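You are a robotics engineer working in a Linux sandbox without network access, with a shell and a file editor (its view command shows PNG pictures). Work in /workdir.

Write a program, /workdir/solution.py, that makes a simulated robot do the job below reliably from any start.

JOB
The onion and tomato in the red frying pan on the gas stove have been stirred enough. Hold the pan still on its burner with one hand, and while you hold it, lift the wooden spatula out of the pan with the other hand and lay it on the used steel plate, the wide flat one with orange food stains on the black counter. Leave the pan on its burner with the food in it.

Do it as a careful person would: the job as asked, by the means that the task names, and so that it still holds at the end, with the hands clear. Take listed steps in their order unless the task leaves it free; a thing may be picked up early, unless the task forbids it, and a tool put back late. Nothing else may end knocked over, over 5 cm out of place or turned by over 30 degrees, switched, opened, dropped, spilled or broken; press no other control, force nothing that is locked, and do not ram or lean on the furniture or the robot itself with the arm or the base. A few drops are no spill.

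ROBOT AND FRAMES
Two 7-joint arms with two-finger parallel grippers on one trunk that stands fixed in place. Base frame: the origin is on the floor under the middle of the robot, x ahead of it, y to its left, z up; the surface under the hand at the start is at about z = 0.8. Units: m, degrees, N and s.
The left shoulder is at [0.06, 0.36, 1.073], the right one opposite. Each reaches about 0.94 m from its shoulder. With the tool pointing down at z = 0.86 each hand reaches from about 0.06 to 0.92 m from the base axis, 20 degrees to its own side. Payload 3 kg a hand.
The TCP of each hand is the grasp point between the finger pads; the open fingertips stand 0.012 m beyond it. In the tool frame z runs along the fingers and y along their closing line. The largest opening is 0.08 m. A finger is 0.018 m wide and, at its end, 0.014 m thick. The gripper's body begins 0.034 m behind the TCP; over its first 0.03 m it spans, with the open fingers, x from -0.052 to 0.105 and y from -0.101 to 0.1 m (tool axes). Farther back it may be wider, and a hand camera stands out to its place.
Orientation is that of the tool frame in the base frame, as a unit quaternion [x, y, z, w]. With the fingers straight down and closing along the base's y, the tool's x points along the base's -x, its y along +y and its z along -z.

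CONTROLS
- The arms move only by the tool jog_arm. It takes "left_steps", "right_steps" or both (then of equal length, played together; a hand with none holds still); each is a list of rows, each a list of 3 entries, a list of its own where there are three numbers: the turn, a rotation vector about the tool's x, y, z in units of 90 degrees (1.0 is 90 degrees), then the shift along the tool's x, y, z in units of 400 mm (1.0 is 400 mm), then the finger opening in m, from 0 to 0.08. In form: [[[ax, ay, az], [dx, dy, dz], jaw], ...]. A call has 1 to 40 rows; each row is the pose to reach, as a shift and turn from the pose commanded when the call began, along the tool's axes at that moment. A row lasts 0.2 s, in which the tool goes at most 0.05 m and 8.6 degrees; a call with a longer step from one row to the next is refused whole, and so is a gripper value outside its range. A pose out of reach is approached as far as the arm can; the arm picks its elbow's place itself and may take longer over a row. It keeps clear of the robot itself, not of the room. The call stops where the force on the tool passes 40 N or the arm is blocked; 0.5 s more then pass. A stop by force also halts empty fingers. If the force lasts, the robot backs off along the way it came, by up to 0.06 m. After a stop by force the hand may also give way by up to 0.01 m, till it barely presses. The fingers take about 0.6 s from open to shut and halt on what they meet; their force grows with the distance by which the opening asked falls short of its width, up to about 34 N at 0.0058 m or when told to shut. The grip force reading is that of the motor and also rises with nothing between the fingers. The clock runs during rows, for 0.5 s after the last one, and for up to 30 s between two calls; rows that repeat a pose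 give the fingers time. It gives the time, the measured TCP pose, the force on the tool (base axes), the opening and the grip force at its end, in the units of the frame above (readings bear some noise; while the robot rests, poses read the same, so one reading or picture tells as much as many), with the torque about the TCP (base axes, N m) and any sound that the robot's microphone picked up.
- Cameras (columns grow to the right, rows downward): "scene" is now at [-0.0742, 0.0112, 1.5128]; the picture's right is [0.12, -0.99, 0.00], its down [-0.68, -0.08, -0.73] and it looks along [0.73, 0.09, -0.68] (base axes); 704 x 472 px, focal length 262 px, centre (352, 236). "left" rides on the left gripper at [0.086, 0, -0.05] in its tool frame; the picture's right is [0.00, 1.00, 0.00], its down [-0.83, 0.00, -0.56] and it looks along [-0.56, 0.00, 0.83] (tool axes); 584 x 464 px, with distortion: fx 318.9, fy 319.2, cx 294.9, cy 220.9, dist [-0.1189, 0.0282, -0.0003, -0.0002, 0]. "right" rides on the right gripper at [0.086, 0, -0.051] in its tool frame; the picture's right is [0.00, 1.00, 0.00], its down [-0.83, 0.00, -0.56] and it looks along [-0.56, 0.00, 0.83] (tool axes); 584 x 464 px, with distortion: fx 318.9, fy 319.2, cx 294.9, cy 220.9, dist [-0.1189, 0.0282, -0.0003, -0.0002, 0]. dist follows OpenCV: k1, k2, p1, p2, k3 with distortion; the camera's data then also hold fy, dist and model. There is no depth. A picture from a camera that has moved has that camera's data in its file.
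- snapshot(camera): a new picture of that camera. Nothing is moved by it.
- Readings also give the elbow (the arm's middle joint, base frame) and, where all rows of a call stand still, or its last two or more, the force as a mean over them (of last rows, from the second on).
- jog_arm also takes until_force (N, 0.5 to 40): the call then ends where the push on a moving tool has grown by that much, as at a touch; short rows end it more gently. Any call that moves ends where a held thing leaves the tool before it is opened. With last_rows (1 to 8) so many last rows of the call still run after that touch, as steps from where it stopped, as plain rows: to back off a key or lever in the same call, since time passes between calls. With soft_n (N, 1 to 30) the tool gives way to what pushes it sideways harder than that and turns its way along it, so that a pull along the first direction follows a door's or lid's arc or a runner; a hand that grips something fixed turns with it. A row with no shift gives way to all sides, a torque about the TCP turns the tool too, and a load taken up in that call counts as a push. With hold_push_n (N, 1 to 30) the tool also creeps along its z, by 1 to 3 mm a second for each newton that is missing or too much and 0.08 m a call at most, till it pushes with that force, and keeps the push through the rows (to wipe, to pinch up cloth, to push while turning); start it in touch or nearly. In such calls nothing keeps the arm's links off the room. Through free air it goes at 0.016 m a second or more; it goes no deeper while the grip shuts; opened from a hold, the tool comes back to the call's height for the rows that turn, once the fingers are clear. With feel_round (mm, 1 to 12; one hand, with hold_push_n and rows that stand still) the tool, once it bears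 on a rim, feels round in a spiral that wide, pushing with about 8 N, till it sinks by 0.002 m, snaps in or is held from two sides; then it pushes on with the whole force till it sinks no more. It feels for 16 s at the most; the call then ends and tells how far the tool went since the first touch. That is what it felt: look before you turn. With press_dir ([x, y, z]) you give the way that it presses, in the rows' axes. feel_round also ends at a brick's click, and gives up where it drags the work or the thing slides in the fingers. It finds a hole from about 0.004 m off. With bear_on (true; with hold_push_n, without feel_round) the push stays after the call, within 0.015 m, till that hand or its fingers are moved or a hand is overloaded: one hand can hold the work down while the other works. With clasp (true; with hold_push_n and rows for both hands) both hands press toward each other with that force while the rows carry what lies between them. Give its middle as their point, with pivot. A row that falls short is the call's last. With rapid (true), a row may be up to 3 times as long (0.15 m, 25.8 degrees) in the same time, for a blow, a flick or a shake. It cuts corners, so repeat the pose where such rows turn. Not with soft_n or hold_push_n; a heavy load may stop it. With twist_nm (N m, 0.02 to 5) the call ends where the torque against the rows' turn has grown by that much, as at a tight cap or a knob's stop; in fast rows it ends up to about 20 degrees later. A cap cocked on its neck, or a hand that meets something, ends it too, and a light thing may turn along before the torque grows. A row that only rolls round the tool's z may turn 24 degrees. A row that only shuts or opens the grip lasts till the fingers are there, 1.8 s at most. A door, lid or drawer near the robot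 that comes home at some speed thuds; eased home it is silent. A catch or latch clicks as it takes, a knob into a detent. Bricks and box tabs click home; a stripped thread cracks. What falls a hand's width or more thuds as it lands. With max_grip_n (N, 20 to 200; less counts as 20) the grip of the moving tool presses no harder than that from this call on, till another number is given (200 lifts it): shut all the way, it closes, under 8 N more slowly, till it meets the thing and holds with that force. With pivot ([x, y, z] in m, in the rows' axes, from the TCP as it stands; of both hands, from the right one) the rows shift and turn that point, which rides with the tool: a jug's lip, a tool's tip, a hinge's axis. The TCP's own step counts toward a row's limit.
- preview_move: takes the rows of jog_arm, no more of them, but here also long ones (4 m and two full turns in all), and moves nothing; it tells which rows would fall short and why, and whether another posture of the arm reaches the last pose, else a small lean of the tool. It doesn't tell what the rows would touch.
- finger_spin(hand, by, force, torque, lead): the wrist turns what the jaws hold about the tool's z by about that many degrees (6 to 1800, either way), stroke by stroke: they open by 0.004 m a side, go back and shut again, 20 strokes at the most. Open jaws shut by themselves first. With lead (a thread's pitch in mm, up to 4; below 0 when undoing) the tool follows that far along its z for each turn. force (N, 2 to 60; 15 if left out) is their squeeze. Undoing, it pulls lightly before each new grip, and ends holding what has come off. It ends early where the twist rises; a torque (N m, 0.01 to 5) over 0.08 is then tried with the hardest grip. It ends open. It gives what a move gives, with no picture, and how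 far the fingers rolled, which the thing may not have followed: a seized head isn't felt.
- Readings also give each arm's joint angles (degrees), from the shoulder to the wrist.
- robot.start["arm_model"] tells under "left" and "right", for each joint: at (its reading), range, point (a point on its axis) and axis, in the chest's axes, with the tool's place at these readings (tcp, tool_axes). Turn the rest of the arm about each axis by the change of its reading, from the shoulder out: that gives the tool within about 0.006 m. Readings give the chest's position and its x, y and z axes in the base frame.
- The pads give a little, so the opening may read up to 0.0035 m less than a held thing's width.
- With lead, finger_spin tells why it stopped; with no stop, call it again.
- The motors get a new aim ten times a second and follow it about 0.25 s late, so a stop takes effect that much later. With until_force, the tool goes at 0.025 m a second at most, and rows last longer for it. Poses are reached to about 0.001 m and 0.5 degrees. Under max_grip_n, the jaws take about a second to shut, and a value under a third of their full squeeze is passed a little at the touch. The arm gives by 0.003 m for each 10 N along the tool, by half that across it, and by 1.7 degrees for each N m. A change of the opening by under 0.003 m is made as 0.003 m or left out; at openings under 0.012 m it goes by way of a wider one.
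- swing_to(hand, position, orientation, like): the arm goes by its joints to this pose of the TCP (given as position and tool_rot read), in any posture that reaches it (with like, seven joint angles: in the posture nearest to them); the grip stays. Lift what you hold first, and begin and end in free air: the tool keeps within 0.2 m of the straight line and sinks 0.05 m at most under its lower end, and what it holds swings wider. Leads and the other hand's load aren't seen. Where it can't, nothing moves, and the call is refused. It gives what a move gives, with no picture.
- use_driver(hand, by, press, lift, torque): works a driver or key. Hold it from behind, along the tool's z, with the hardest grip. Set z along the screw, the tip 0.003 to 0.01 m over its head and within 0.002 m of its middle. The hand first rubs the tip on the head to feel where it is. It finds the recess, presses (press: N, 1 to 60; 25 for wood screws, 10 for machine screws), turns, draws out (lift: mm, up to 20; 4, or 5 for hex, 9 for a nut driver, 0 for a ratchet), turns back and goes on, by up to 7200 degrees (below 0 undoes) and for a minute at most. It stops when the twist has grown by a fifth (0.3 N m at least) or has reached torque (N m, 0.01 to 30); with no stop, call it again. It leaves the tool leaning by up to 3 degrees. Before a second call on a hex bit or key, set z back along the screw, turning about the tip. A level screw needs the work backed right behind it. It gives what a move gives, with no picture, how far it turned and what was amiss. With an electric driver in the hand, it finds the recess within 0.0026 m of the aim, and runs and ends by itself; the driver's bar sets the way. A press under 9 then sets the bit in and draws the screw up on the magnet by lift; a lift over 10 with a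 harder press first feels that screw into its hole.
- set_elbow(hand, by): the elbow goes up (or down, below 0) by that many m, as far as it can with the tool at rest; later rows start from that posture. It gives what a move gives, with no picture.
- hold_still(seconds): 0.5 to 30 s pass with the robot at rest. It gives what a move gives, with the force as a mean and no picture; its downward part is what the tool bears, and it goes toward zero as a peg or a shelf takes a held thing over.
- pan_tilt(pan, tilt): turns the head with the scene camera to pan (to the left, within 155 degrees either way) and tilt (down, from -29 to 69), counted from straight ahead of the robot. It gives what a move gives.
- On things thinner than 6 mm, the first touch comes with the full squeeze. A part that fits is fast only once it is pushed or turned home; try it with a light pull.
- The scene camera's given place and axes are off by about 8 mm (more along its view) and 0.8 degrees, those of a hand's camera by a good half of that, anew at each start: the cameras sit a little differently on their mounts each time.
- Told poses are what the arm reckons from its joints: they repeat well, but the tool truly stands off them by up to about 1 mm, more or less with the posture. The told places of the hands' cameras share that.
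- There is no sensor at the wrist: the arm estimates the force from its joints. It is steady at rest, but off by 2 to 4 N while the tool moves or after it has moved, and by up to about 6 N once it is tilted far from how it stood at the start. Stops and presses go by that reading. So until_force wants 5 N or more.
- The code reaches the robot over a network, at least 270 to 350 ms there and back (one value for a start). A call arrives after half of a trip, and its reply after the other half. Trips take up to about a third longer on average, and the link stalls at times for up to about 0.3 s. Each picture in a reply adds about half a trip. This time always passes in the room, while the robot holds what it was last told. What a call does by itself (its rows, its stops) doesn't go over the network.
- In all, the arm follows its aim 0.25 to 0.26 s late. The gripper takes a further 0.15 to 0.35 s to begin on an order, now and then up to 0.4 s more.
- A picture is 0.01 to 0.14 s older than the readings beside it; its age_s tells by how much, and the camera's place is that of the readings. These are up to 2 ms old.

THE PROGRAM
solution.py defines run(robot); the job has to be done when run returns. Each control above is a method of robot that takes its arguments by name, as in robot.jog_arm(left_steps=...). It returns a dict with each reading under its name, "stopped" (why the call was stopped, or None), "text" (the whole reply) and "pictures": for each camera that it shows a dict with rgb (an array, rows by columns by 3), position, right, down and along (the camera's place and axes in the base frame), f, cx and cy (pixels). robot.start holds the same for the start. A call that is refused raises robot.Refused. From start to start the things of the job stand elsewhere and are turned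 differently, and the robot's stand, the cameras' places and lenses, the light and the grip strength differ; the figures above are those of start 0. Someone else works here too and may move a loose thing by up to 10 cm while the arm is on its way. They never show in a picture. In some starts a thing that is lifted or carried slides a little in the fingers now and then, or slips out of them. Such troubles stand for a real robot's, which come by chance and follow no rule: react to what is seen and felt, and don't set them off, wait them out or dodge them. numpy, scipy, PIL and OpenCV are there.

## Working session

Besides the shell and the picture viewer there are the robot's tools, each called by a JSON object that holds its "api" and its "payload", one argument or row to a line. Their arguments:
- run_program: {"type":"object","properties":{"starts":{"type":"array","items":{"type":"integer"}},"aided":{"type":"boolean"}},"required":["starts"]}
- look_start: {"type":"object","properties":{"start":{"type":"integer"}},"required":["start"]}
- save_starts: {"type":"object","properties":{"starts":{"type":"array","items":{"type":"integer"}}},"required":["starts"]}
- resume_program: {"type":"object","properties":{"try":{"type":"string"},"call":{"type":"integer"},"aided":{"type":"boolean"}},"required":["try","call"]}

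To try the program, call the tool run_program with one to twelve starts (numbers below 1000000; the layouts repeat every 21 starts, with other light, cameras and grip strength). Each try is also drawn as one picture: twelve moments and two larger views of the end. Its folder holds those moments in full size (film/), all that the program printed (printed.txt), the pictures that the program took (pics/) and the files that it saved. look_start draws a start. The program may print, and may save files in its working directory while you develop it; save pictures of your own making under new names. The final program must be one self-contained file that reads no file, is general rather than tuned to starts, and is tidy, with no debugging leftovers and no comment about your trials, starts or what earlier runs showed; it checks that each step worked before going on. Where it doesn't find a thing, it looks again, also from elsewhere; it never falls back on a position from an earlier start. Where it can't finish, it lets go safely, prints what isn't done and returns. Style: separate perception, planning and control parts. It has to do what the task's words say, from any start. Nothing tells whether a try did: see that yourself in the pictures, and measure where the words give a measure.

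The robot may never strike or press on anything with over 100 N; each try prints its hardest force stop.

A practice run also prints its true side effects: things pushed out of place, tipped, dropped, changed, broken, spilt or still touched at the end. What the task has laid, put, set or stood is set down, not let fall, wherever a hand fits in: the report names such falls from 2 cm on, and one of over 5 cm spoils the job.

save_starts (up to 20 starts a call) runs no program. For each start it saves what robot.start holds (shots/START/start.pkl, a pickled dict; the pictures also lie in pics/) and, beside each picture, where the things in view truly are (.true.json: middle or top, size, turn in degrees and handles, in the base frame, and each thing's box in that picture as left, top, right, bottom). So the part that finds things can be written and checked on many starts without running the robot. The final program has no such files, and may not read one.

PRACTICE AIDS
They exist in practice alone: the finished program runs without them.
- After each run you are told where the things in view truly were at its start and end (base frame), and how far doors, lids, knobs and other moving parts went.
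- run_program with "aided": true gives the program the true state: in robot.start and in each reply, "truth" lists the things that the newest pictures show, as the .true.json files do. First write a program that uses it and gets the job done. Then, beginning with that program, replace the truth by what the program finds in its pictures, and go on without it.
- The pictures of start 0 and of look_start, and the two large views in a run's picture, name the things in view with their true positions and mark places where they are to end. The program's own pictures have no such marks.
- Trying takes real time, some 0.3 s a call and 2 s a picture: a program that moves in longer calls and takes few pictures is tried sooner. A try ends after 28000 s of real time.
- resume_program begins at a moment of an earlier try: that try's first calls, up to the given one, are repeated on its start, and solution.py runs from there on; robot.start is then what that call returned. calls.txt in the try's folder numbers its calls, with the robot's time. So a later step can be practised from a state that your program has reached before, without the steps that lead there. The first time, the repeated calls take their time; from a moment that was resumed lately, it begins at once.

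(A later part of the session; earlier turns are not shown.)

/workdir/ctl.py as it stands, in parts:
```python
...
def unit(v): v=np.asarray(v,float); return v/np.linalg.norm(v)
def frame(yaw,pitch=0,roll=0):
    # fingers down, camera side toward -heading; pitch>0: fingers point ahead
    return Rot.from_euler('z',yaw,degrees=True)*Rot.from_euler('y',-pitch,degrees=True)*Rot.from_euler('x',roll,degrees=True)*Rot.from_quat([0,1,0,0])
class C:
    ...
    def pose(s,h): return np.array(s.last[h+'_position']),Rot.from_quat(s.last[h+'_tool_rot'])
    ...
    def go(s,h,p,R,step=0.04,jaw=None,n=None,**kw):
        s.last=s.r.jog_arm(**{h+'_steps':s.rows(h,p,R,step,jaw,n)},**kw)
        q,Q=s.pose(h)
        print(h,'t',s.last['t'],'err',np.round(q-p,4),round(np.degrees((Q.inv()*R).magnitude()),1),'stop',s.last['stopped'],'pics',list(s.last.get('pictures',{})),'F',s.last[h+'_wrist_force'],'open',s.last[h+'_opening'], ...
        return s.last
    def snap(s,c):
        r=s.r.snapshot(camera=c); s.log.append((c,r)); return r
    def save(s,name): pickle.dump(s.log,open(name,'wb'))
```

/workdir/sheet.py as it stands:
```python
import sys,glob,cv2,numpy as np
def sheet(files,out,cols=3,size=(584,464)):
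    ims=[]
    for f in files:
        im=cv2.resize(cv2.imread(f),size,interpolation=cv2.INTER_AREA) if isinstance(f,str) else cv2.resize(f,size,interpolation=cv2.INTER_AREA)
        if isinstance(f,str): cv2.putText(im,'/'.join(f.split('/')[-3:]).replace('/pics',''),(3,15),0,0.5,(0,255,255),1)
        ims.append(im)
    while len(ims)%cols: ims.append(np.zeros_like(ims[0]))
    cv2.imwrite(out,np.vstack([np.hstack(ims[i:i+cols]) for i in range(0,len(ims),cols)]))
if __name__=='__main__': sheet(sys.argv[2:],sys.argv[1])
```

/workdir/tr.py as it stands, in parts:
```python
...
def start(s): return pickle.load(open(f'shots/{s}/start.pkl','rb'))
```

View /workdir/view/a.png

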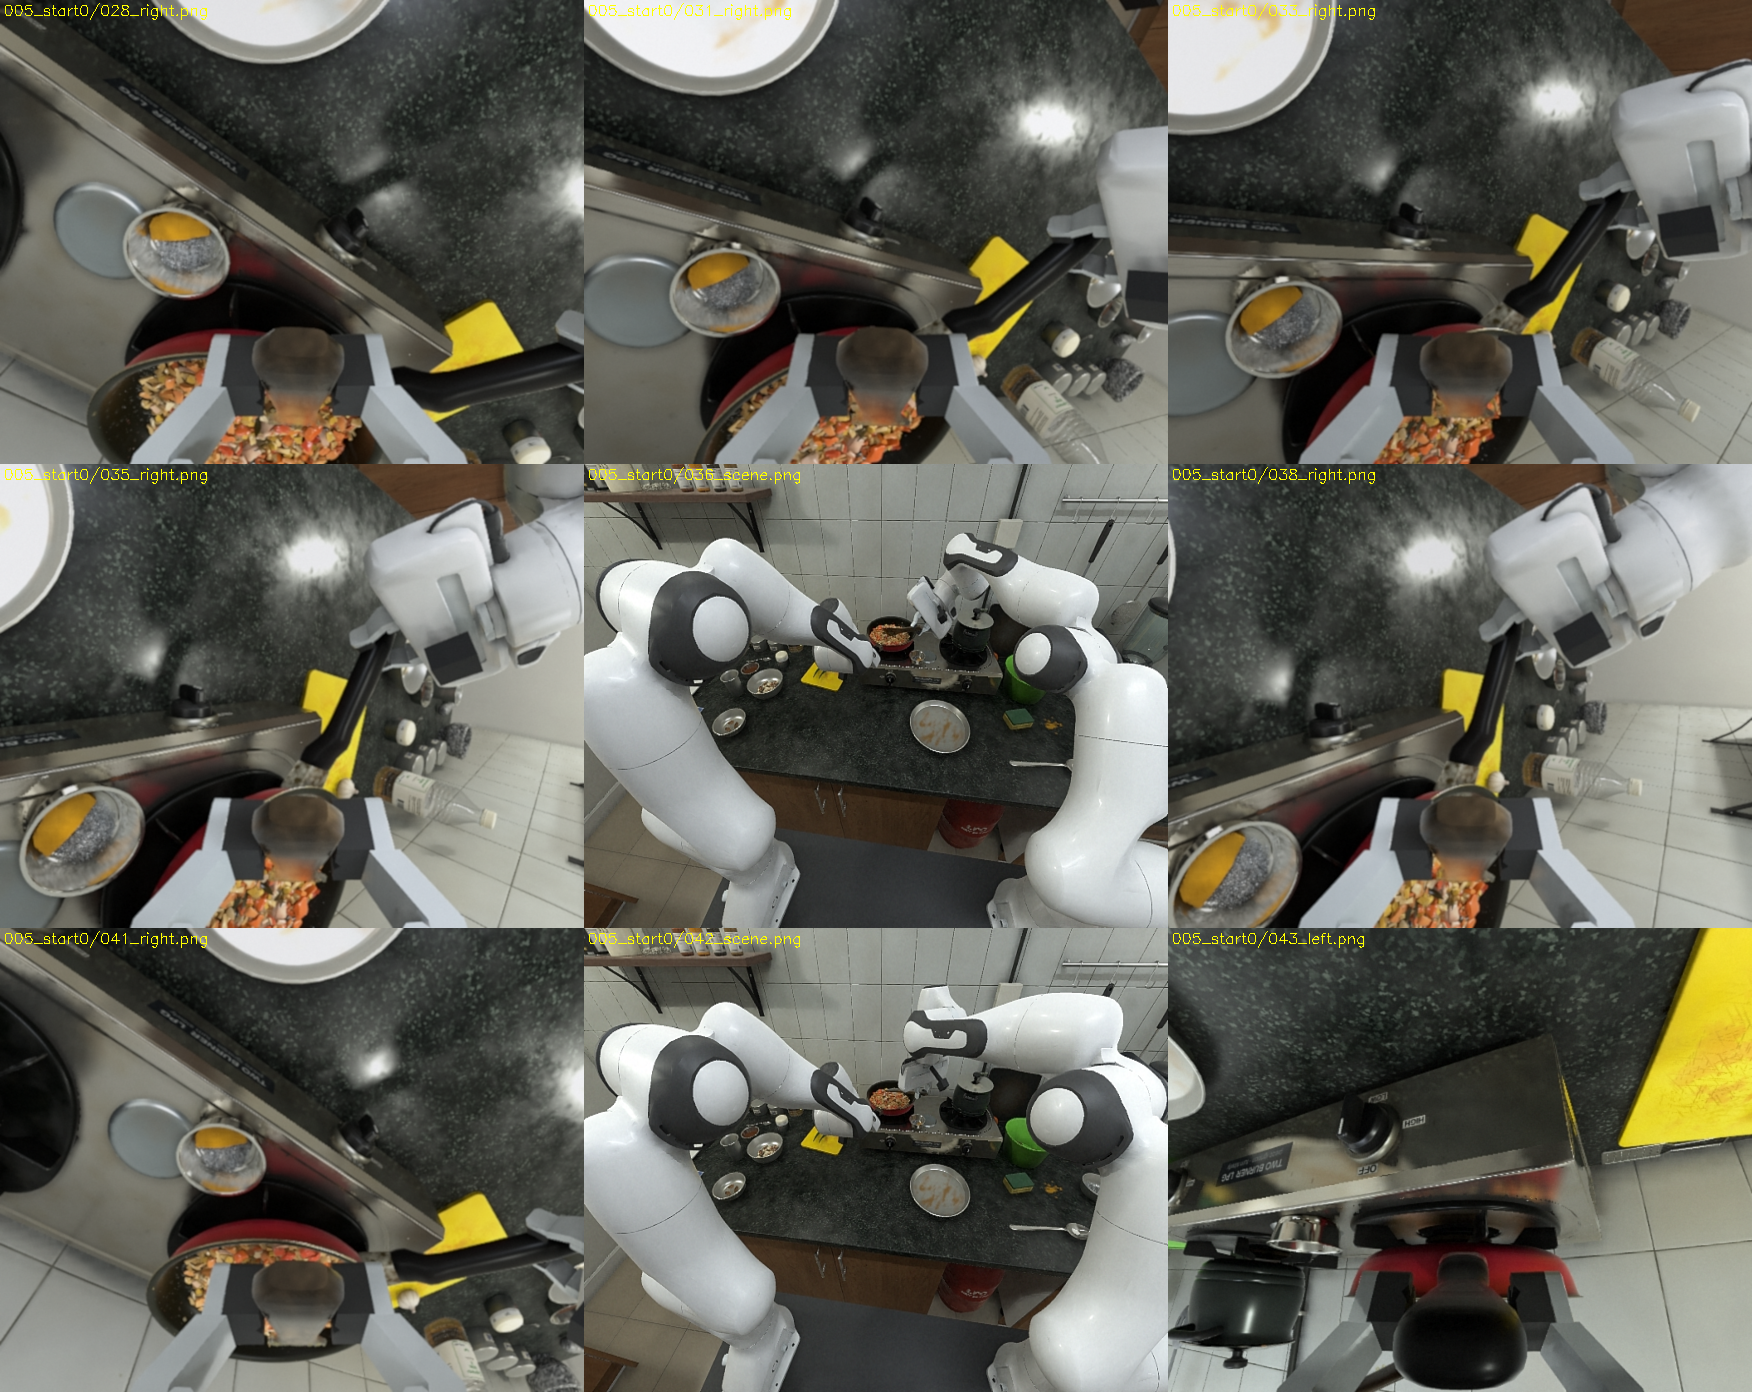

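```bash
cd /workdir; python3 - <<'E'
s=open('ctl.py').read()
i=s.index("        print(h,'t'"); j=s.index("        return s.last")
s=s[:i]+"""        if s.last['stopped'] or np.linalg.norm(q-p)>0.004: print('!!',h,'t',s.last['t'],'err',np.round(q-p,4),round(np.degrees((Q.inv()*R).magnitude()),1),'stop',s.last['stopped'],'open',s.last[h+'_opening'],s.last[h+'_joint angles'])
"""+s[j:]
s=s.replace("def snap(s,c):","def snap(s,c,tag=''):").replace("s.log.append((c,r))","s.log.append((tag,c,r,s.last))")
open('ctl.py','w').write(s)
E
cat > aided.py <<'E'
def hd(a): return np.array([np.cos(np.radians(a)),np.sin(np.radians(a)),0])
Z=np.array([0,0,1.])
def run(robot):
    c=C(robot)
    try: job(robot,c)
    finally: c.save('log.pkl')
def job(robot,c):
    T={}; rng=np.random.default_rng(int(robot.start['left_position'][0]*1e4))
    def upd(r,tag=''):
        for t in r.get('truth',[]):
            n=t['name']
            if n in T and n in('red frying pan','used steel plate') and np.linalg.norm(np.subtract(T[n]['centre'],t['centre']))>0.003: print('MOVED',tag,n,T[n]['centre'],t['centre'],t['yaw'])
            T[n]=t
    def snap(cam,tag):
        r=c.snap(cam,tag); upd(r,tag)
        s={t['name']:t for t in r['truth']}
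        if 'wooden spatula' in s and tag[0] in 'HP':
            s=s['wooden spatula']; p,R=c.pose('right')
            print(' ',tag,'inhand',np.round(R.inv().apply(s['centre']-p),3),s['tilt'],c.last['right_opening'],end=';')
    upd(robot.start); c.log.append(('start','all',robot.start,robot.start))
    def panh():
        p=T['red frying pan']; return np.array(p['handles'][0])+0.04*hd(p['yaw'])+0.003*Z,p['yaw']-180
    def spat():
        s=T['wooden spatula']; d=np.array(s['handles'][0])-s['centre']; d=unit(d)
        return np.array(s['centre'])+0.10*d, np.degrees(np.arctan2(-d[1],-d[0]))
    J=lambda s: rng.normal(0,s,3)
    g,y=panh(); pc=g+0.26*hd(y)
    c.go('left',[pc[0]-0.17,pc[1]+0.07,1.22]+J(0.01),frame(0)); snap('left','L1')
    c.go('left',g+[0,0,0.13]+0.04*hd(y)+0.07*hd(y+90)+J(0.004),frame(y)); snap('left','L2')
    c.go('left',g+[0,0,0.08]+0.0*hd(y)+J(0.003),frame(y,5)); snap('left','L3')
    g,y=panh(); R=frame(y,30)
    c.go('left',g-0.05*R.apply(Z),R); snap('left','L4')
    g,y=panh(); R=frame(y,30)
    c.go('left',g,R,step=0.015)
    c.go('left',g,R,jaw=0,n=5); snap('left','L5')
    g,y=spat(); R=frame(y)
    c.go('right',g+[0,0,0.14]-0.03*hd(y)-0.08*hd(y+90)+J(0.004),frame(y)); snap('right','R1')
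    c.go('right',g+[0,0,0.10]+J(0.003),R); snap('right','R2')
    g,y=spat(); R=frame(y)
    c.go('right',g+[0,0,0.05]+J(0.001),R); snap('right','R3')
    g,y=spat(); R=frame(y); g=g+0.002*Z
    c.go('right',g,R,step=0.015)
    c.go('right',g,R,jaw=0,n=5); snap('right','H0')
    ax=hd(y)*np.cos(np.radians(19))-Z*np.sin(np.radians(19))
    tip=g+0.23*ax; tl=R.inv().apply(tip-g)
    def at(dt,pitch,roll):
        Q=Rot.from_rotvec(hd(y+90)*pitch,degrees=True)*Rot.from_rotvec(ax*roll,degrees=True)*R
        return tip+dt-Q.apply(tl),Q
    c.go('right',*at(-0.02*hd(y)+0.012*Z,6,0),n=6)
    c.go('right',*at(-0.03*hd(y)+0.04*Z-0.02*hd(y+90),6,48),n=12)
    c.go('right',*at(-0.04*hd(y)+0.075*Z-0.02*hd(y+90),0,0),n=10); snap('right','H1')
    p,_=c.pose('right'); c.go('right',p-0.12*hd(y)-0.05*hd(y+90),R,step=0.03); snap('scene','H2')
    pl=np.array(T['used steel plate']['centre'])
    y2=None
    for yy in [60,75,90,105,120,45]:
        p=pl-0.14*hd(yy); q=p.copy(); q[2]=0.834; p[2]=1.08
        rows=c.rows('right',p,frame(yy),n=1)+c.rows('right',q,frame(yy,14),n=1)
        r=robot.preview_move(right_steps=rows); print('\n',yy,r['text'][:300],[k for k in r if k not in('text',)] if yy==60 else '')
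        if y2 is None and 'short' not in r['text']: y2=yy
        if y2: break
    y2=y2 or 90
    p=pl-0.14*hd(y2); p[2]=1.08
    c.go('right',p,frame(y2),step=0.03); snap('right','P1')
    pl=np.array(T['used steel plate']['centre'])
    p=pl-0.14*hd(y2); p[2]=0.93
    c.go('right',p,frame(y2,14),step=0.03); snap('right','P2'); snap('scene','P2s')
    pl=np.array(T['used steel plate']['centre'])
    p=pl-0.14*hd(y2); p[2]=0.86
    c.go('right',p,frame(y2,14),step=0.02); snap('right','P3')
    p[2]=0.833
    c.go('right',p,frame(y2,14),step=0.005,until_force=6); print(c.last['right_joint angles'])
    c.go('right',p,frame(y2,14),jaw=0.05,n=4)
    c.go('right',p+0.16*Z+0.03*hd(y2),frame(y2),step=0.03); snap('right','E1')
    g,R=c.pose('left')
    c.go('left',g,R,jaw=0.08,n=4)
    c.go('left',g-0.12*R.apply(Z),R); snap('left','E2'); snap('scene','E3')
E
cat ctl.py aided.py > solution.py
```

```text
(no output)
```

{"api": "run_program", "payload": {
  "starts": [2,7,13,19],
  "aided": true
}}

```text
start 2: the program ran to its end; ended at 57 s after 43 calls; force stops 0; side effects: none; picture: runs/006_start2/film.png
truly, at the start (base frame, m): red frying pan middle [0.749, 0.096, 0.978], turned 155.0 degrees; wooden spatula middle [0.724, 0.039, 0.995], turned 39.0 degrees; used steel plate middle [0.39, -0.233, 0.811], turned 15.0 degrees; left burner knob middle [0.657, 0.05, 0.868], turned to 0.0 degrees (shut 0.0, open 180.0); steel pot lid middle [0.824, -0.307, 1.074], turned -90.0 degrees; right burner knob middle [0.657, -0.294, 0.868], turned to 0.0 degrees (shut 0.0, open 180.0); small steel bowl middle [0.721, -0.066, 0.933], turned -90.0 degrees; black cooking pot middle [0.824, -0.307, 1.002], turned -20.0 degrees; pan support middle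 [0.826, 0.054, 0.932], turned -90.0 degrees
truly, at the end (base frame, m): red frying pan middle [0.749, 0.095, 0.978], turned 155.0 degrees; wooden spatula middle [0.721, 0.031, 0.996], turned 41.0 degrees; used steel plate middle [0.39, -0.233, 0.811], turned 15.0 degrees; left burner knob middle [0.657, 0.05, 0.868], turned to 0.0 degrees (shut 0.0, open 180.0); sponge middle [0.56, -0.5, 0.816]; serving spoon middle [0.38, -0.55, 0.811], turned -90.0 degrees; right burner knob middle [0.657, -0.294, 0.868], turned to 0.0 degrees (shut 0.0, open 180.0); small steel bowl middle [0.721, -0.066, 0.933], turned -90.0 degrees; pan support middle [0.826, 0.054, 0.932], turned -90.0 degrees; chilli middle [0.73, 0.4, 0.816], turned -20.0 degrees; chilli middle [0.745, 0.435, 0.816], turned -14.0 degrees; yellow chopping board middle [0.8, 0.374, 0.804], turned -102.0 degrees
truly, parts that move: left burner knob turns from 0 (shut) to 180 (open) degrees: 0 at the start, 0 to 0 on the way, 0 at the end; right burner knob turns from 0 (shut) to 180 (open) degrees: 0 at the start, 0 to 0 on the way, 0 at the end
  H0 inhand [-0.096 -0.001  0.032] 17 0.0198;!! right t 26.7 err [ 0.0005  0.0005 -0.0041] 0.7 stop stopped in row 6 (right hand): the held thing left the tool; the commanded pose is now the measured one open 0.0 [19.3, 26.4, 13.4, 83.6, -6.8, 76.0, -6.0]
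  H1 inhand [-0.129  0.017  0.104] 19 0.0;  H2 inhand [-0.248  0.068  0.106] 19 0.0;
 60 right hand would fall short: row 2 (row 2: joint 2, 4 at its end (1 is at the shoulder); short by 0.097 m and 6.0 degrees; another posture of the arm reaches the last pose) ['stopped', 'right hand would fall short', 'truth', 'pictures']

 75 every row is in reach 
  P1 inhand [-0.48  -0.252  0.085] 19 0.0;  P2 inhand [-0.486 -0.246  0.052] 19 0.0;  P2s inhand [-0.486 -0.246  0.052] 19 0.0;  P3 inhand [-0.499 -0.252 -0.017] 19 0.0;[-17.8, -6.8, 21.0, 171.3, 57.1, 19.1, -127.0]

start 7: the program ran to its end; ended at 54 s after 42 calls; force stops 0; side effects: something was spilt; picture: runs/006_start7/film.png
truly, at the start (base frame, m): red frying pan middle [0.699, 0.146, 0.978], turned 155.0 degrees; wooden spatula middle [0.674, 0.089, 0.995], turned 39.0 degrees; used steel plate middle [0.332, 0.046, 0.811], turned -150.0 degrees; steel pot lid middle [0.774, -0.257, 1.074], turned -90.0 degrees; black cooking pot middle [0.774, -0.257, 1.002], turned -20.0 degrees; small steel bowl middle [0.671, -0.016, 0.933], turned -90.0 degrees; right burner knob middle [0.607, -0.244, 0.868], turned to 0.0 degrees (shut 0.0, open 180.0); brass burner cap middle [0.776, -0.24, 0.933], turned -90.0 degrees; pan support middle [0.776, -0.24, 0.932], turned -90.0 degrees; left burner knob middle [0.607, 0.1, 0.868], turned to 0.0 degrees (shut 0.0, open 180.0); pan support middle [0.776, 0.104, 0.932], turned -90.0 degrees
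truly, at the end (base frame, m): red frying pan middle [0.699, 0.145, 0.978], turned 155.0 degrees; wooden spatula middle [0.526, 0.048, 0.805], turned 76.0 degrees; used steel plate middle [0.332, 0.046, 0.811], turned -150.0 degrees; left burner knob middle [0.607, 0.1, 0.868], turned to -0.0 degrees (shut 0.0, open 180.0); small steel bowl middle [0.671, -0.016, 0.933], turned -90.0 degrees; pan support middle [0.776, 0.104, 0.932], turned -90.0 degrees; chilli middle [0.68, 0.45, 0.816], turned -20.0 degrees; right burner knob middle [0.607, -0.244, 0.868], turned to 0.0 degrees (shut 0.0, open 180.0); chilli middle [0.695, 0.485, 0.816], turned -14.0 degrees; yellow chopping board middle [0.75, 0.424, 0.804], turned -102.0 degrees
truly, parts that move: right burner knob turns from 0 (shut) to 180 (open) degrees: 0 at the start, 0 to 0 on the way, 0 at the end; left burner knob turns from 0 (shut) to 180 (open) degrees: 0 at the start, 0 to 0 on the way, -0 at the end; right vessel cupboard door turns from 0 (shut) to 108 (open) degrees: 0 at the start, 0 to 0 on the way, 0 at the end
  H0 inhand [-0.095 -0.     0.032] 19 0.0201;!! right t 25.1 err [-0.0001 -0.0006 -0.0007] 0.3 stop stopped in row 6 (right hand): the held thing left the tool; the commanded pose is now the measured one open 0.0 [25.7, 23.5, 12.2, 87.5, -5.4, 75.4, -0.1]
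  H1 inhand [-0.119  0.02   0.104] 4 0.0;  H2 inhand [-0.113  0.132  0.295] 177 0.0;
 60 every row is in reach ['stopped', 'every row is in reach', 'truth', 'pictures']
  P1 inhand [-0.24  -0.168  0.275] 177 0.0;  P2 inhand [-0.201 -0.167  0.18 ] 177 0.0;  P2s inhand [-0.201 -0.167  0.18 ] 177 0.0;  P3 inhand [-0.218 -0.166  0.112] 177 0.0;[55.6, 4.1, 14.4, 163.3, 76.7, -3.1, -67.4]

start 13: the program ran to its end; ended at 60 s after 42 calls; force stops 0; side effects: none; picture: runs/006_start13/film.png
truly, at the start (base frame, m): red frying pan middle [0.799, 0.096, 0.978], turned 155.0 degrees; wooden spatula middle [0.774, 0.039, 0.995], turned 39.0 degrees; used steel plate middle [0.469, 0.156, 0.811], turned -140.0 degrees; steel pot lid middle [0.874, -0.307, 1.074], turned -90.0 degrees; small steel bowl middle [0.771, -0.066, 0.933], turned -90.0 degrees; right burner knob middle [0.707, -0.294, 0.868], turned to 0.0 degrees (shut 0.0, open 180.0); black cooking pot middle [0.874, -0.307, 1.002], turned -20.0 degrees
truly, at the end (base frame, m): red frying pan middle [0.799, 0.097, 0.978], turned 155.0 degrees; wooden spatula middle [0.449, 0.12, 0.819], turned 60.0 degrees; used steel plate middle [0.469, 0.156, 0.811], turned -140.0 degrees; left burner knob middle [0.707, 0.05, 0.868], turned to 0.0 degrees (shut 0.0, open 180.0); small steel bowl middle [0.771, -0.066, 0.933], turned -90.0 degrees; pan support middle [0.876, 0.054, 0.932], turned -90.0 degrees; chilli middle [0.78, 0.4, 0.816], turned -20.0 degrees; chilli middle [0.795, 0.435, 0.816], turned -14.0 degrees; yellow chopping board middle [0.85, 0.374, 0.804], turned -102.0 degrees
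truly, parts that move: right burner knob turns from 0 (shut) to 180 (open) degrees: 0 at the start, 0 to 0 on the way, 0 at the end; left burner knob turns from 0 (shut) to 180 (open) degrees: 0 at the start, 0 to 0 on the way, 0 at the end; right vessel cupboard door turns from 0 (shut) to 108 (open) degrees: 0 at the start, 0 to 0 on the way, 0 at the end
  H0 inhand [-0.095  0.001  0.032] 17 0.0198;  H1 inhand [-0.094  0.     0.032] 18 0.0198;  H2 inhand [-0.094 -0.     0.033] 18 0.0198;
 60 every row is in reach ['stopped', 'every row is in reach', 'truth', 'pictures']
  P1 inhand [-0.094 -0.002  0.037] 20 0.0195;  P2 inhand [-0.093 -0.002  0.037] 7 0.0195;  P2s inhand [-0.093 -0.002  0.037] 7 0.0195;  P3 inhand [-0.093 -0.001  0.038] 6 0.0195;[31.1, 19.3, 15.4, 141.8, -10.1, 5.9, -4.9]
!! right t 54.0 err [-0.0003 -0.0004 -0.0067] 0.5 stop None open 0.0505 [29.4, 6.1, 20.8, 124.7, -3.0, 49.1, -8.0]

start 19: the program ran to its end; ended at 55 s after 44 calls; force stops 0; side effects: none; picture: runs/006_start19/film.png
truly, at the start (base frame, m): red frying pan middle [0.749, 0.046, 0.978], turned 155.0 degrees; wooden spatula middle [0.724, -0.011, 0.995], turned 39.0 degrees; used steel plate middle [0.359, -0.225, 0.811], turned 168.0 degrees; steel pot lid middle [0.824, -0.357, 1.074], turned -90.0 degrees; black cooking pot middle [0.824, -0.357, 1.002], turned -20.0 degrees; small steel bowl middle [0.721, -0.116, 0.933], turned -90.0 degrees; right burner knob middle [0.657, -0.344, 0.868], turned to 0.0 degrees (shut 0.0, open 180.0); pan support middle [0.826, -0.34, 0.932], turned -90.0 degrees; left burner knob middle [0.657, 0.0, 0.868], turned to 0.0 degrees (shut 0.0, open 180.0); pan support middle [0.826, 0.004, 0.932], turned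 -90.0 degrees; chilli middle [0.73, 0.35, 0.816], turned -20.0 degrees; chilli middle [0.745, 0.385, 0.816], turned -14.0 degrees; yellow chopping board middle [0.8, 0.324, 0.804], turned -102.0 degrees; sponge middle [0.56, -0.55, 0.816]
truly, at the end (base frame, m): red frying pan middle [0.749, 0.046, 0.978], turned 155.0 degrees; wooden spatula middle [0.359, -0.265, 0.819], turned 90.0 degrees; used steel plate middle [0.359, -0.225, 0.811], turned 168.0 degrees; left burner knob middle [0.657, 0.0, 0.868], turned to 0.0 degrees (shut 0.0, open 180.0); right burner knob middle [0.657, -0.344, 0.868], turned to 0.0 degrees (shut 0.0, open 180.0); sponge middle [0.56, -0.55, 0.816]; small steel bowl middle [0.721, -0.116, 0.933], turned -90.0 degrees; serving spoon middle [0.38, -0.6, 0.811], turned -90.0 degrees; pan support middle [0.826, 0.004, 0.932], turned -90.0 degrees; chilli middle [0.73, 0.35, 0.816], turned -20.0 degrees; chilli middle [0.745, 0.385, 0.816], turned -14.0 degrees; yellow chopping board middle [0.8, 0.324, 0.804], turned -102.0 degrees
truly, parts that move: right burner knob turns from 0 (shut) to 180 (open) degrees: 0 at the start, 0 to 0 on the way, 0 at the end; left burner knob turns from 0 (shut) to 180 (open) degrees: 0 at the start, 0 to 0 on the way, 0 at the end
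  H0 inhand [-0.095 -0.001  0.031] 18 0.0196;  H1 inhand [-0.095 -0.     0.032] 18 0.0196;  H2 inhand [-0.095 -0.001  0.032] 19 0.0196;
 60 right hand would fall short: row 2 (row 2: joint 2, 4 at its end (1 is at the shoulder); short by 0.158 m and 9.0 degrees; another posture of the arm reaches the last pose) ['stopped', 'right hand would fall short', 'truth', 'pictures']

 75 right hand would fall short: row 2 (row 2: joint 4 at its end (1 is at the shoulder); short by 0.057 m and 3.0 degrees; another posture of the arm reaches the last pose) 

 90 every row is in reach 
  P1 inhand [-0.094 -0.     0.035] 19 0.0196;  P2 inhand [-0.095 -0.     0.035] 6 0.0196;  P2s inhand [-0.095 -0.     0.035] 6 0.0196;  P3 inhand [-0.094 -0.001  0.035] 6 0.0196;[38.3, -8.1, -42.0, 171.4, 29.8, 17.9, -122.2]
```

```bash
cd /workdir; cat > lg.py <<'E'
import pickle,glob,numpy as np,cv2
from sheet import sheet
def load(run): return pickle.load(open(f'runs/{run}/log.pkl','rb'))
def pic(run,tag):
    for t,c,r,l in load(run):
        if t==tag: return r['pictures'][c],r,l
def show(items,out='view/a.png',cols=3,size=(584,464)):
    ims=[]
    for run,tag in items:
        im=pic(run,tag)[0]['rgb'][...,::-1].copy(); cv2.putText(im,run+' '+tag,(3,15),0,0.5,(0,255,255),1); ims.append(im)
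    sheet(ims,out,cols,size)
E
python3 -c "
from lg import *
show([(r,t) for r in ['006_start2','006_start7'] for t in ['R2','H0','H1','H2']],cols=4,size=(467,371))
for r in ['006_start2','006_start7','006_start13','006_start19']:
  for t,c,x,l in load(r):
    s=[q for q in x['truth'] if q['name']=='wooden spatula']
    if t in('R3','H0','H1','H2') and s: print(r,t,s[0]['centre'],s[0]['yaw'],s[0]['tilt'],l['right_position'],l['right_grip_force'],l['t'])
"; ls -l --time-style=full-iso runs/006_start*/{log.pkl,solution.py,film.png,pics/000_left.png}; cat runs/006_start2/calls.txt | tr '\n' ';'
```

```text
006_start2 R3 [0.724, 0.039, 0.995] 39.0 19 [0.649, -0.0214, 1.0754] 0.1 19.1
006_start2 H0 [0.725, 0.039, 0.995] 39.0 17 [0.6505, -0.0215, 1.0264] 36.0 24.0
006_start2 H1 [0.72, 0.032, 0.996] 41.0 19 [0.6321, -0.0636, 1.1005] 27.7 32.9
006_start2 H2 [0.72, 0.032, 0.996] 41.0 19 [0.5712, -0.1787, 1.1005] 28.3 35.2
006_start7 R3 [0.675, 0.089, 0.994] 39.0 19 [0.5998, 0.0284, 1.0744] 0.0 18.5
006_start7 H0 [0.675, 0.089, 0.994] 39.0 19 [0.6008, 0.029, 1.026] 34.7 22.5
006_start7 H1 [0.662, 0.078, 0.996] 42.0 4 [0.5826, -0.0122, 1.1005] 27.6 31.1
006_start7 H2 [0.526, 0.048, 0.805] 76.0 177 [0.521, -0.1268, 1.0994] 27.2 33.4
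006_start13 R3 [0.774, 0.04, 0.995] 39.0 19 [0.6979, -0.0203, 1.0752] 0.0 22.3
006_start13 H0 [0.773, 0.04, 0.996] 40.0 17 [0.7004, -0.0213, 1.0269] 42.9 26.9
006_start13 H1 [0.755, -0.001, 1.069] 40.0 18 [0.6828, -0.0615, 1.1018] 43.5 35.8
006_start13 H2 [0.695, -0.116, 1.069] 40.0 18 [0.622, -0.1761, 1.1016] 43.2 38.2
006_start19 R3 [0.724, -0.011, 0.994] 39.0 19 [0.6512, -0.0694, 1.078] 0.2 17.7
006_start19 H0 [0.724, -0.012, 0.995] 39.0 18 [0.6495, -0.0714, 1.0261] 38.3 22.6
006_start19 H1 [0.705, -0.052, 1.068] 39.0 18 [0.631, -0.1121, 1.0998] 37.6 31.2
006_start19 H2 [0.642, -0.168, 1.068] 38.0 19 [0.5677, -0.2269, 1.1004] 38.4 33.5
-rw-r--r-- 1 agent agent  1669930 1970-01-01 00:00:00.000000000 +0000 runs/006_start13/film.png
-rw-r--r-- 1 agent agent 17930967 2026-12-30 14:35:58.844443932 +0000 runs/006_start13/log.pkl
-rw-r--r-- 1 agent agent   435738 1970-01-01 00:00:00.000000000 +0000 runs/006_start13/pics/000_left.png
-rw-r--r-- 1 agent agent     5531 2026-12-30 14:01:41.679099942 +0000 runs/006_start13/solution.py
-rw-r--r-- 1 agent agent  1620990 1970-01-01 00:00:00.000000000 +0000 runs/006_start19/film.png
-rw-r--r-- 1 agent agent 17940684 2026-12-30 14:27:54.108423487 +0000 runs/006_start19/log.pkl
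-rw-r--r-- 1 agent agent   379805 1970-01-01 00:00:00.000000000 +0000 runs/006_start19/pics/000_left.png
-rw-r--r-- 1 agent agent     5531 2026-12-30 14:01:43.125958347 +0000 runs/006_start19/solution.py
-rw-r--r-- 1 agent agent  1618347 1970-01-01 00:00:00.000000000 +0000 runs/006_start2/film.png
-rw-r--r-- 1 agent agent 17936141 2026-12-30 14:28:25.032424791 +0000 runs/006_start2/log.pkl
-rw-r--r-- 1 agent agent   436502 1970-01-01 00:00:00.000000000 +0000 runs/006_start2/pics/000_left.png
-rw-r--r-- 1 agent agent     5531 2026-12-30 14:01:42.541319079 +0000 runs/006_start2/solution.py
-rw-r--r-- 1 agent agent  1557336 1970-01-01 00:00:00.000000000 +0000 runs/006_start7/film.png
-rw-r--r-- 1 agent agent 17935260 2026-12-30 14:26:33.064420069 +0000 runs/006_start7/log.pkl
-rw-r--r-- 1 agent agent   422080 1970-01-01 00:00:00.000000000 +0000 runs/006_start7/pics/000_left.png
-rw-r--r-- 1 agent agent     5531 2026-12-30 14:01:43.137218155 +0000 runs/006_start7/solution.py
1 1.7 s jog_arm;2 2.0 s snapshot;3 3.9 s jog_arm;4 4.2 s snapshot;5 5.8 s jog_arm;6 6.2 s snapshot;7 8.0 s jog_arm;8 8.3 s snapshot;9 10.2 s jog_arm;10 12.7 s jog_arm;11 13.1 s snapshot;12 15.5 s jog_arm;13 15.8 s snapshot;14 17.4 s jog_arm;15 17.8 s snapshot;16 19.1 s jog_arm;17 19.5 s snapshot;18 21.3 s jog_arm;19 24.0 s jog_arm;20 24.3 s snapshot;21 26.7 s jog_arm;22 30.1 s jog_arm;23 32.9 s jog_arm;24 33.2 s snapshot;25 35.2 s jog_arm;26 35.5 s snapshot;27 36.1 s preview_move;28 36.4 s preview_move;29 39.3 s jog_arm;30 39.6 s snapshot;31 42.1 s jog_arm;32 42.5 s snapshot;33 42.9 s snapshot;34 44.7 s jog_arm;35 45.1 s snapshot;36 47.3 s jog_arm;37 48.9 s jog_arm;38 51.0 s jog_arm;39 51.3 s snapshot;40 54.5 s jog_arm;41 56.1 s jog_arm;42 56.5 s snapshot;43 57.0 s snapshot;
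```

View /workdir/view/a.png

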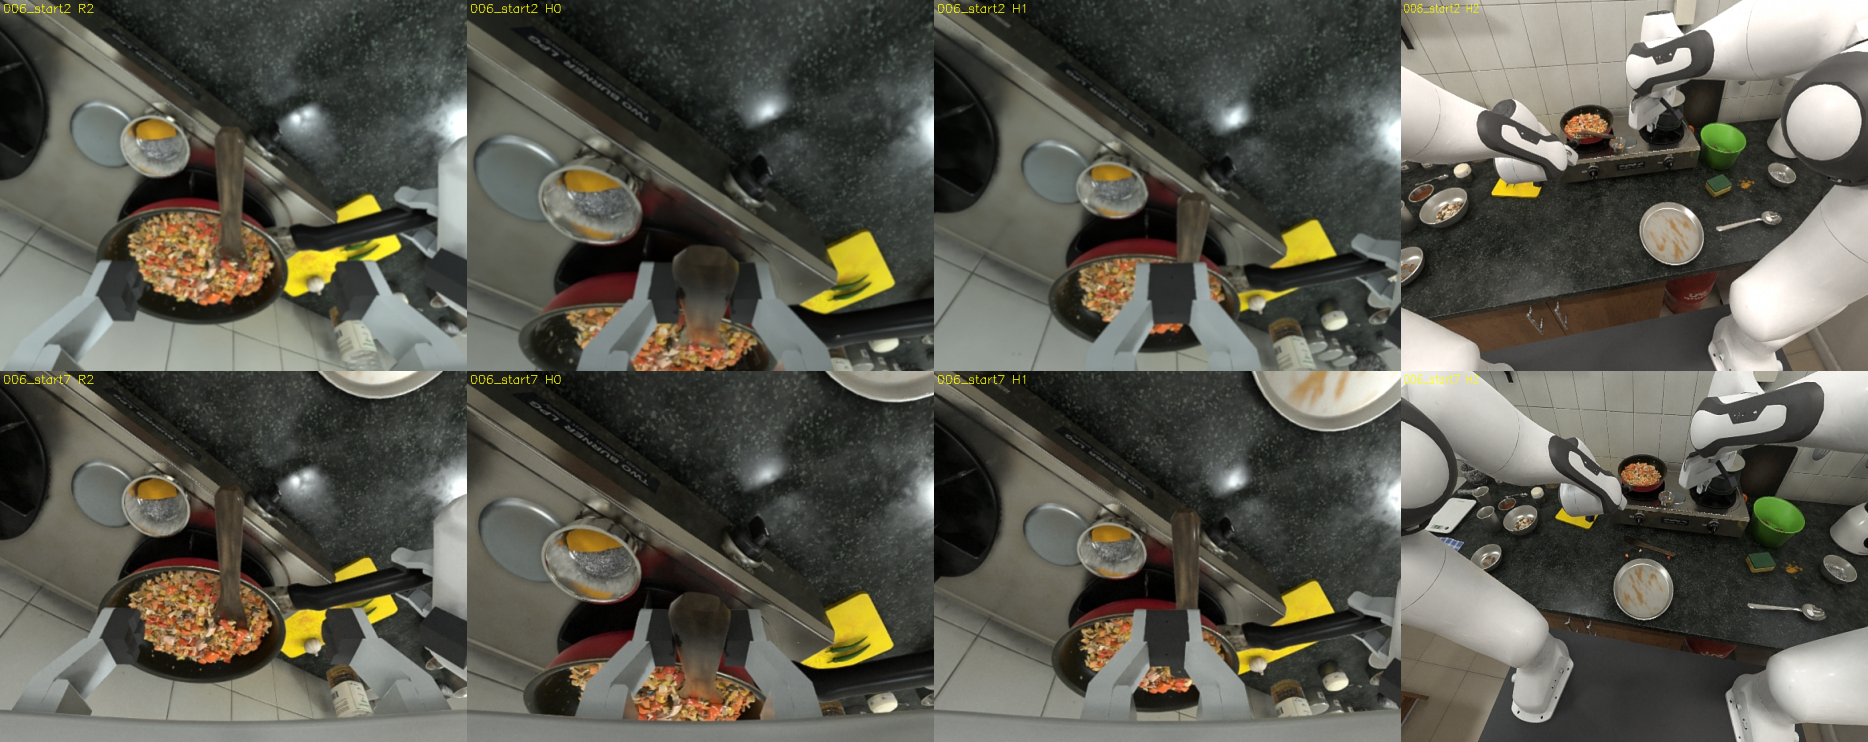

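```bash
cd /workdir; python3 - <<'E'
from lg import *
from scipy.optimize import least_squares
from scipy.spatial.transform import Rotation as Rot
import json
L=load('006_start2')
print([ (k,type(v).__name__) for k,v in L[1][2].items()])
K=np.array([[318.9,0,294.9],[0,319.2,220.9],[0,0,1]]);D=np.array([-0.1189,0.0282,-0.0003,-0.0002,0])
Rc=np.array([[0,1,0],[-0.827,0,-0.5623],[-0.5623,0,0.827]])
l=np.array([(517,92),(430,285),(530,407),(640,410),(450,97),(358,285)])/4+[0,310]-0.375
r=(np.array([(1130,85),(1225,278),(1120,402),(1012,406),(1190,85),(1290,272)])-[800,0])/4+[384,310]-0.375
def model(p):
    zb,t,ti,g,xb=p[6:]
    P=np.array([[0.009,0.04+t,0.012],[0.009,0.04+t,zb],[xb,0.04+t,zb],[xb,0.04+ti,zb],[0.009,0.04+g,0.012],[0.009,0.04+g,zb]])
    return np.vstack([P*[1,-1,1],P])
def res(p):
    X=(model(p)-np.array([0.086,0,-0.05])-p[:3])@(Rot.from_rotvec(p[3:6]).as_matrix()@Rc).T
    uv=cv2.projectPoints(X,np.zeros(3),np.zeros(3),K,D)[0][:,0]
    return np.r_[(uv-np.vstack([l,r])).ravel(),p[3:6]/0.01,p[:3]/0.005,(p[8])/0.0005]
s=least_squares(res,np.r_[np.zeros(6),-0.009,0.01,0,0.014,-0.009]);print(s.x.round(4),s.fun.round(1))
E
```

```text
[('stopped', 'NoneType'), ('text', 'str'), ('taken', 'str'), ('truth', 'list'), ('pictures', 'dict')]
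[ 0.0001 -0.0008  0.0086  0.0159 -0.0011 -0.0045 -0.0026  0.0088  0.0001
  0.0138 -0.009 ] [ 0.1  0.7  0.4  0.1 -1.4  0.5 -0.2  1.3  0.7 -1.2  0.3 -1.  -0.2  0.6
 -1.6 -0.5  1.2 -0.3 -0.2  0.6  0.8 -0.2  0.1 -0.3  1.6 -0.1 -0.4  0.
 -0.2  1.7  0.2]
```

```bash
cd /workdir; python3 -c "
from lg import *
show([(r,t) for r in ['006_start2','006_start7','006_start13','006_start19'] for t in ['L1','L2','R1','R3']],cols=4,size=(467,371))
"
```

```text
(no output)
```

View /workdir/view/a.png

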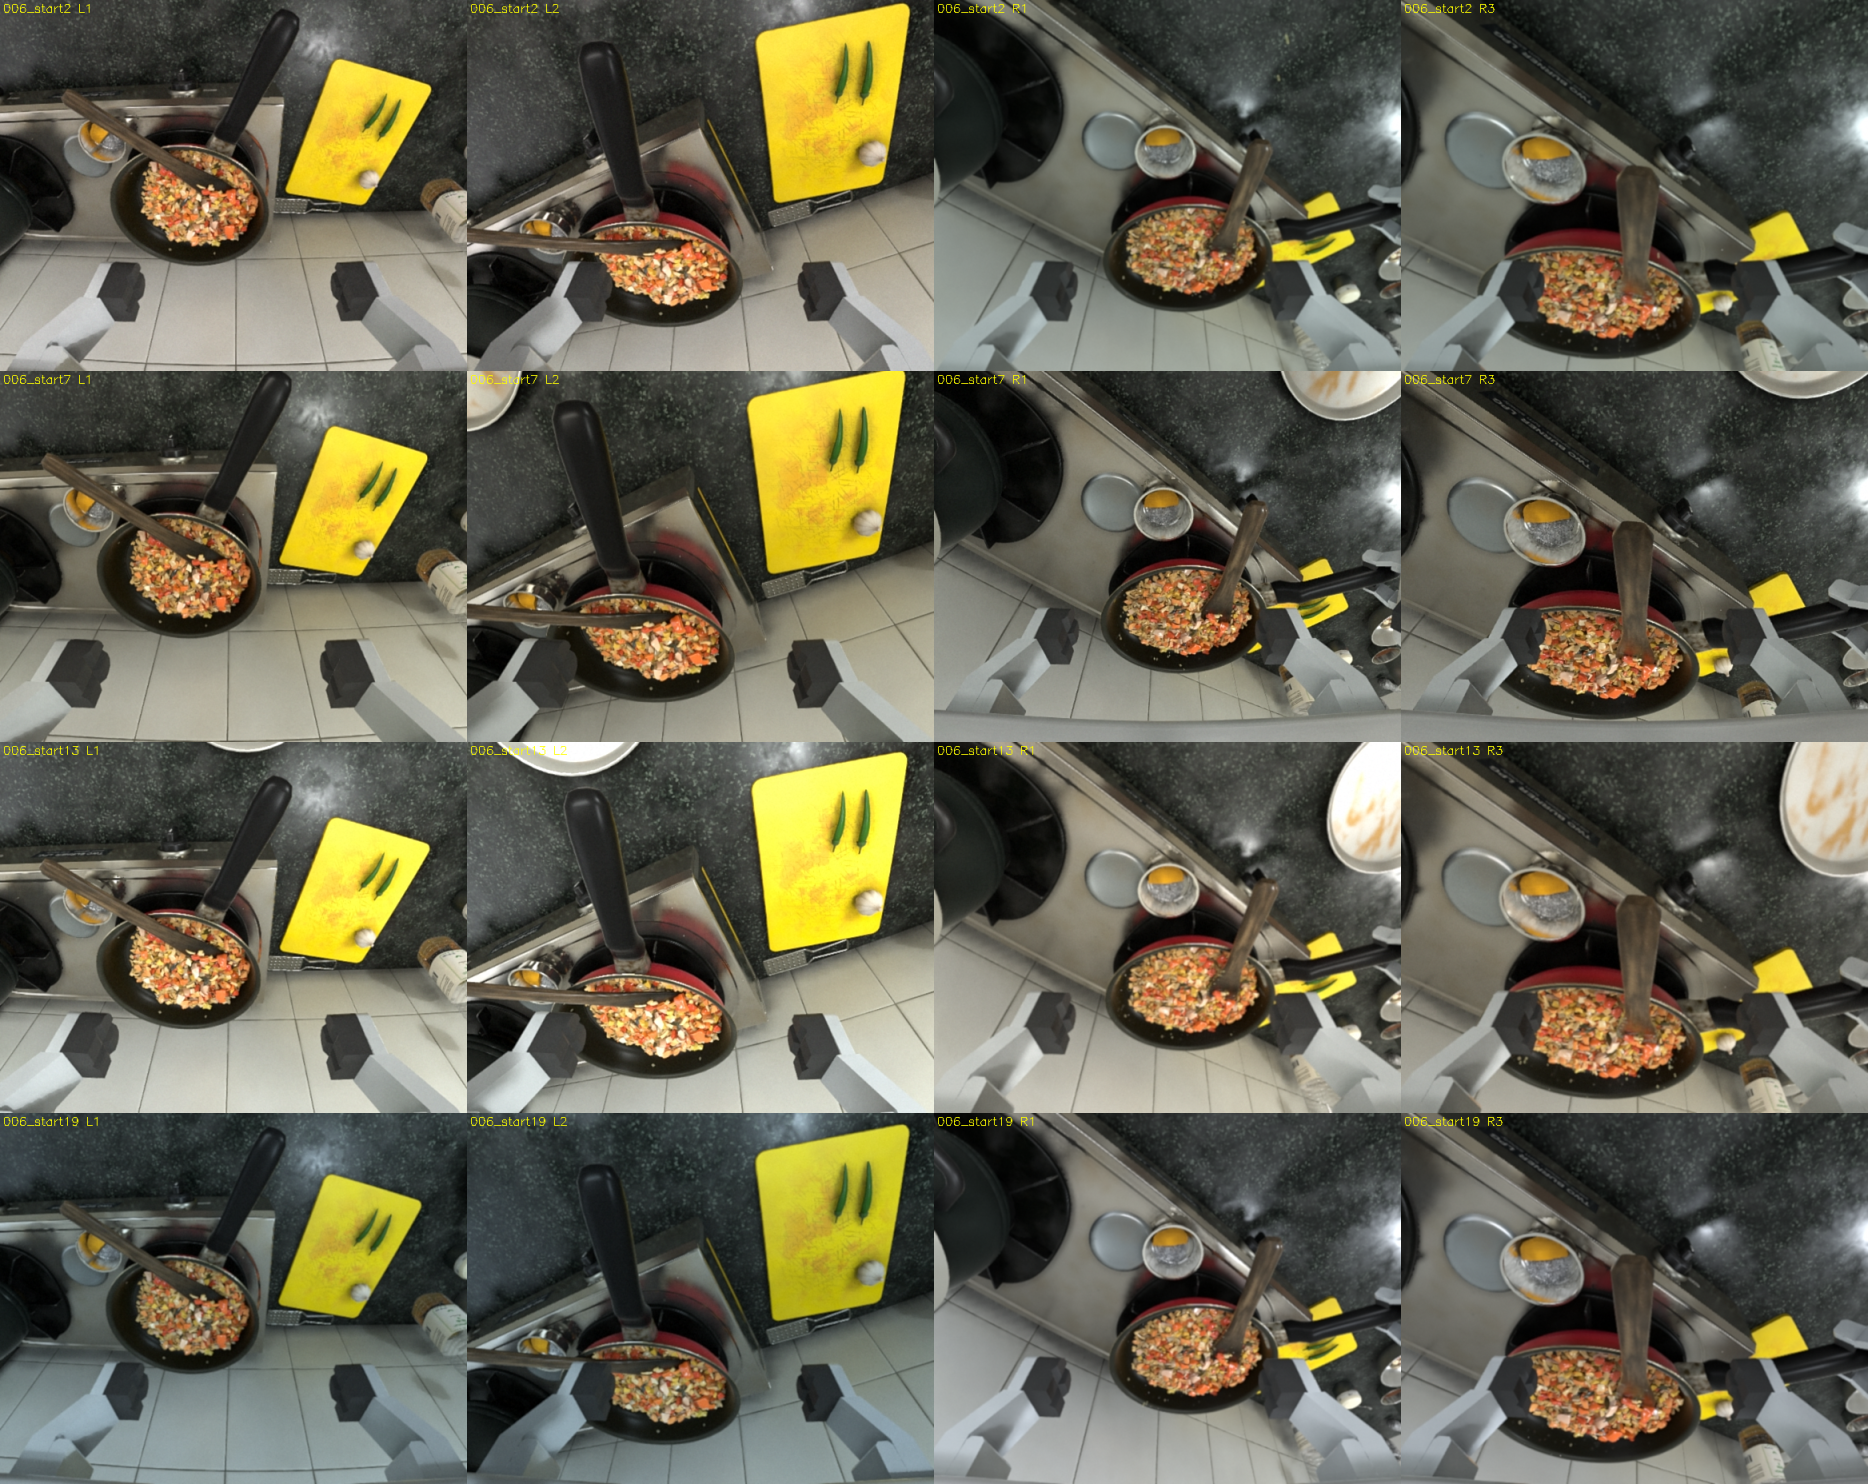

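```bash
cd /workdir; cat > sfm.py <<'E'
from lg import *
from scipy.optimize import least_squares
from scipy.spatial.transform import Rotation as Rot
import itertools
def Kof(p): return np.array([[p['f'],0,p['cx']],[0,p['fy'],p['cy']],[0,0,1]])
def axes(p):
    u,_,v=np.linalg.svd(np.array([p['right'],p['down'],p['along']]).T); return u@v
def sfm(pics):
    sift=cv2.SIFT_create(contrastThreshold=0.01); F=[]
    for p in pics:
        g=cv2.cvtColor(p['rgb'],cv2.COLOR_RGB2GRAY); k,d=sift.detectAndCompute(g,None)
        uv=np.array([q.pt for q in k])-0.25; n=cv2.undistortPointsIter(uv[:,None],Kof(p),p['dist'],None,None,(3,30,1e-9))[:,0]
        F.append((np.c_[n,np.ones(len(n))],d,uv))
    M=[]
    for i,j in itertools.combinations(range(len(pics)),2):
        if np.linalg.norm(pics[i]['position']-pics[j]['position'])<0.02: continue
        m=[a for a,b in cv2.BFMatcher().knnMatch(F[i][1],F[j][1],k=2) if a.distance<0.72*b.distance]
        m=[a for a in m if np.linalg.norm(F[i][2][a.queryIdx]-F[j][2][a.trainIdx])>3]
        if len(m)>8: M.append((i,j,F[i][0][[a.queryIdx for a in m]],F[j][0][[a.trainIdx for a in m]]))
    A=[axes(p) for p in pics]
    def res(x,tri=False):
        R=Rot.from_rotvec(x[3:6]).as_matrix(); out=[]; Z=[]
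        for i,j,a,b in M:
            ci=pics[i]['position']+A[i]@x[:3]; cj=pics[j]['position']+A[j]@x[:3]
            u=a@(A[i]@R).T; v=b@(A[j]@R).T; t=cj-ci
            e=np.einsum('ij,ij->i',np.cross(t,u),v)
            na=np.cross(t,u)@(A[j]@R); nb=np.cross(t,v)@(A[i]@R)
            r=319*e/np.sqrt((na[:,:2]**2).sum(1)+(nb[:,:2]**2).sum(1)); out.append(r)
            n=np.cross(u,v); s=np.einsum('ij,ij->i',np.cross(t,v),n)/(n**2).sum(1); Z.append((ci+u*s[:,None])[abs(r)<1,2])
        if tri: return np.concatenate(Z)
        return np.r_[np.concatenate(out),x[:3]/0.02,x[3:]/0.03]
    x=np.zeros(6)
    for fs in (3,1,0.4): s=least_squares(res,x,loss='cauchy',f_scale=fs,x_scale=0.01); x=s.x
    z=res(x,True); z=z[abs(z-0.8)<0.015]
    return x,np.median(abs(s.fun)),len(s.fun),np.median(z),len(z)
if __name__=='__main__':
    import sys,os
    out=pickle.load(open('mounts.pkl','rb')) if os.path.exists('mounts.pkl') else {}
    for run in sys.argv[1:]:
        L=load(run)
        for h in('left','right'):
            pics=[e[-2 if len(e)==4 else 1]['pictures'][h] for e in L if h in e[-2 if len(e)==4 else 1]['pictures']]
            x,*r=sfm(pics); out[run,h]=x; print(run,h,(x[:3]*1000).round(1),np.degrees(x[3:]).round(2),np.round(r,4))
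    pickle.dump(out,open('mounts.pkl','wb'))
E
time python3 sfm.py 004_start0 006_start2 006_start7 006_start13 006_start19
```

```text
004_start0 left [ 0.4 -4.   3.1] [ 0.46 -0.12  0.01] [1.743e-01 1.111e+04 8.008e-01 9.438e+03]
004_start0 right [-1.6 -2.   3.5] [-0.32  0.02  0.41] [1.8470e-01 2.5518e+04 8.0100e-01 2.0629e+04]
006_start2 left [ 0.4 -3.  -4.6] [ 0.   -0.26  0.39] [2.199e-01 5.445e+03 7.996e-01 4.271e+03]
006_start2 right [-3.7 -2.4 -1. ] [ 0.5   0.46 -0.19] [1.5750e-01 1.3051e+04 7.9810e-01 1.0851e+04]
006_start7 left [ 5.4 -1.1 10.8] [0.06 0.77 0.37] [1.946e-01 6.060e+03 7.997e-01 4.801e+03]
006_start7 right [ -1.4   4.  -10.3] [-0.63  0.44  0.23] [2.326e-01 8.759e+03 7.994e-01 6.339e+03]
006_start13 left [ 6.1 -2.7  5.7] [0.47 0.33 0.03] [1.614e-01 7.286e+03 8.000e-01 6.101e+03]
006_start13 right [-1.9  2.8  0. ] [-0.05 -0.01 -0.12] [1.928e-01 9.536e+03 8.000e-01 7.253e+03]
006_start19 left [-1.3  0.4 -6. ] [ 0.02 -0.05 -0.37] [1.911e-01 8.217e+03 8.008e-01 6.777e+03]
006_start19 right [ 2.4  2.1 -3. ] [-0.57  0.27 -0.34] [1.7740e-01 1.2623e+04 8.0030e-01 1.0465e+04]
real	0m48.714s
user	1m31.995s
sys	0m0.655s
```

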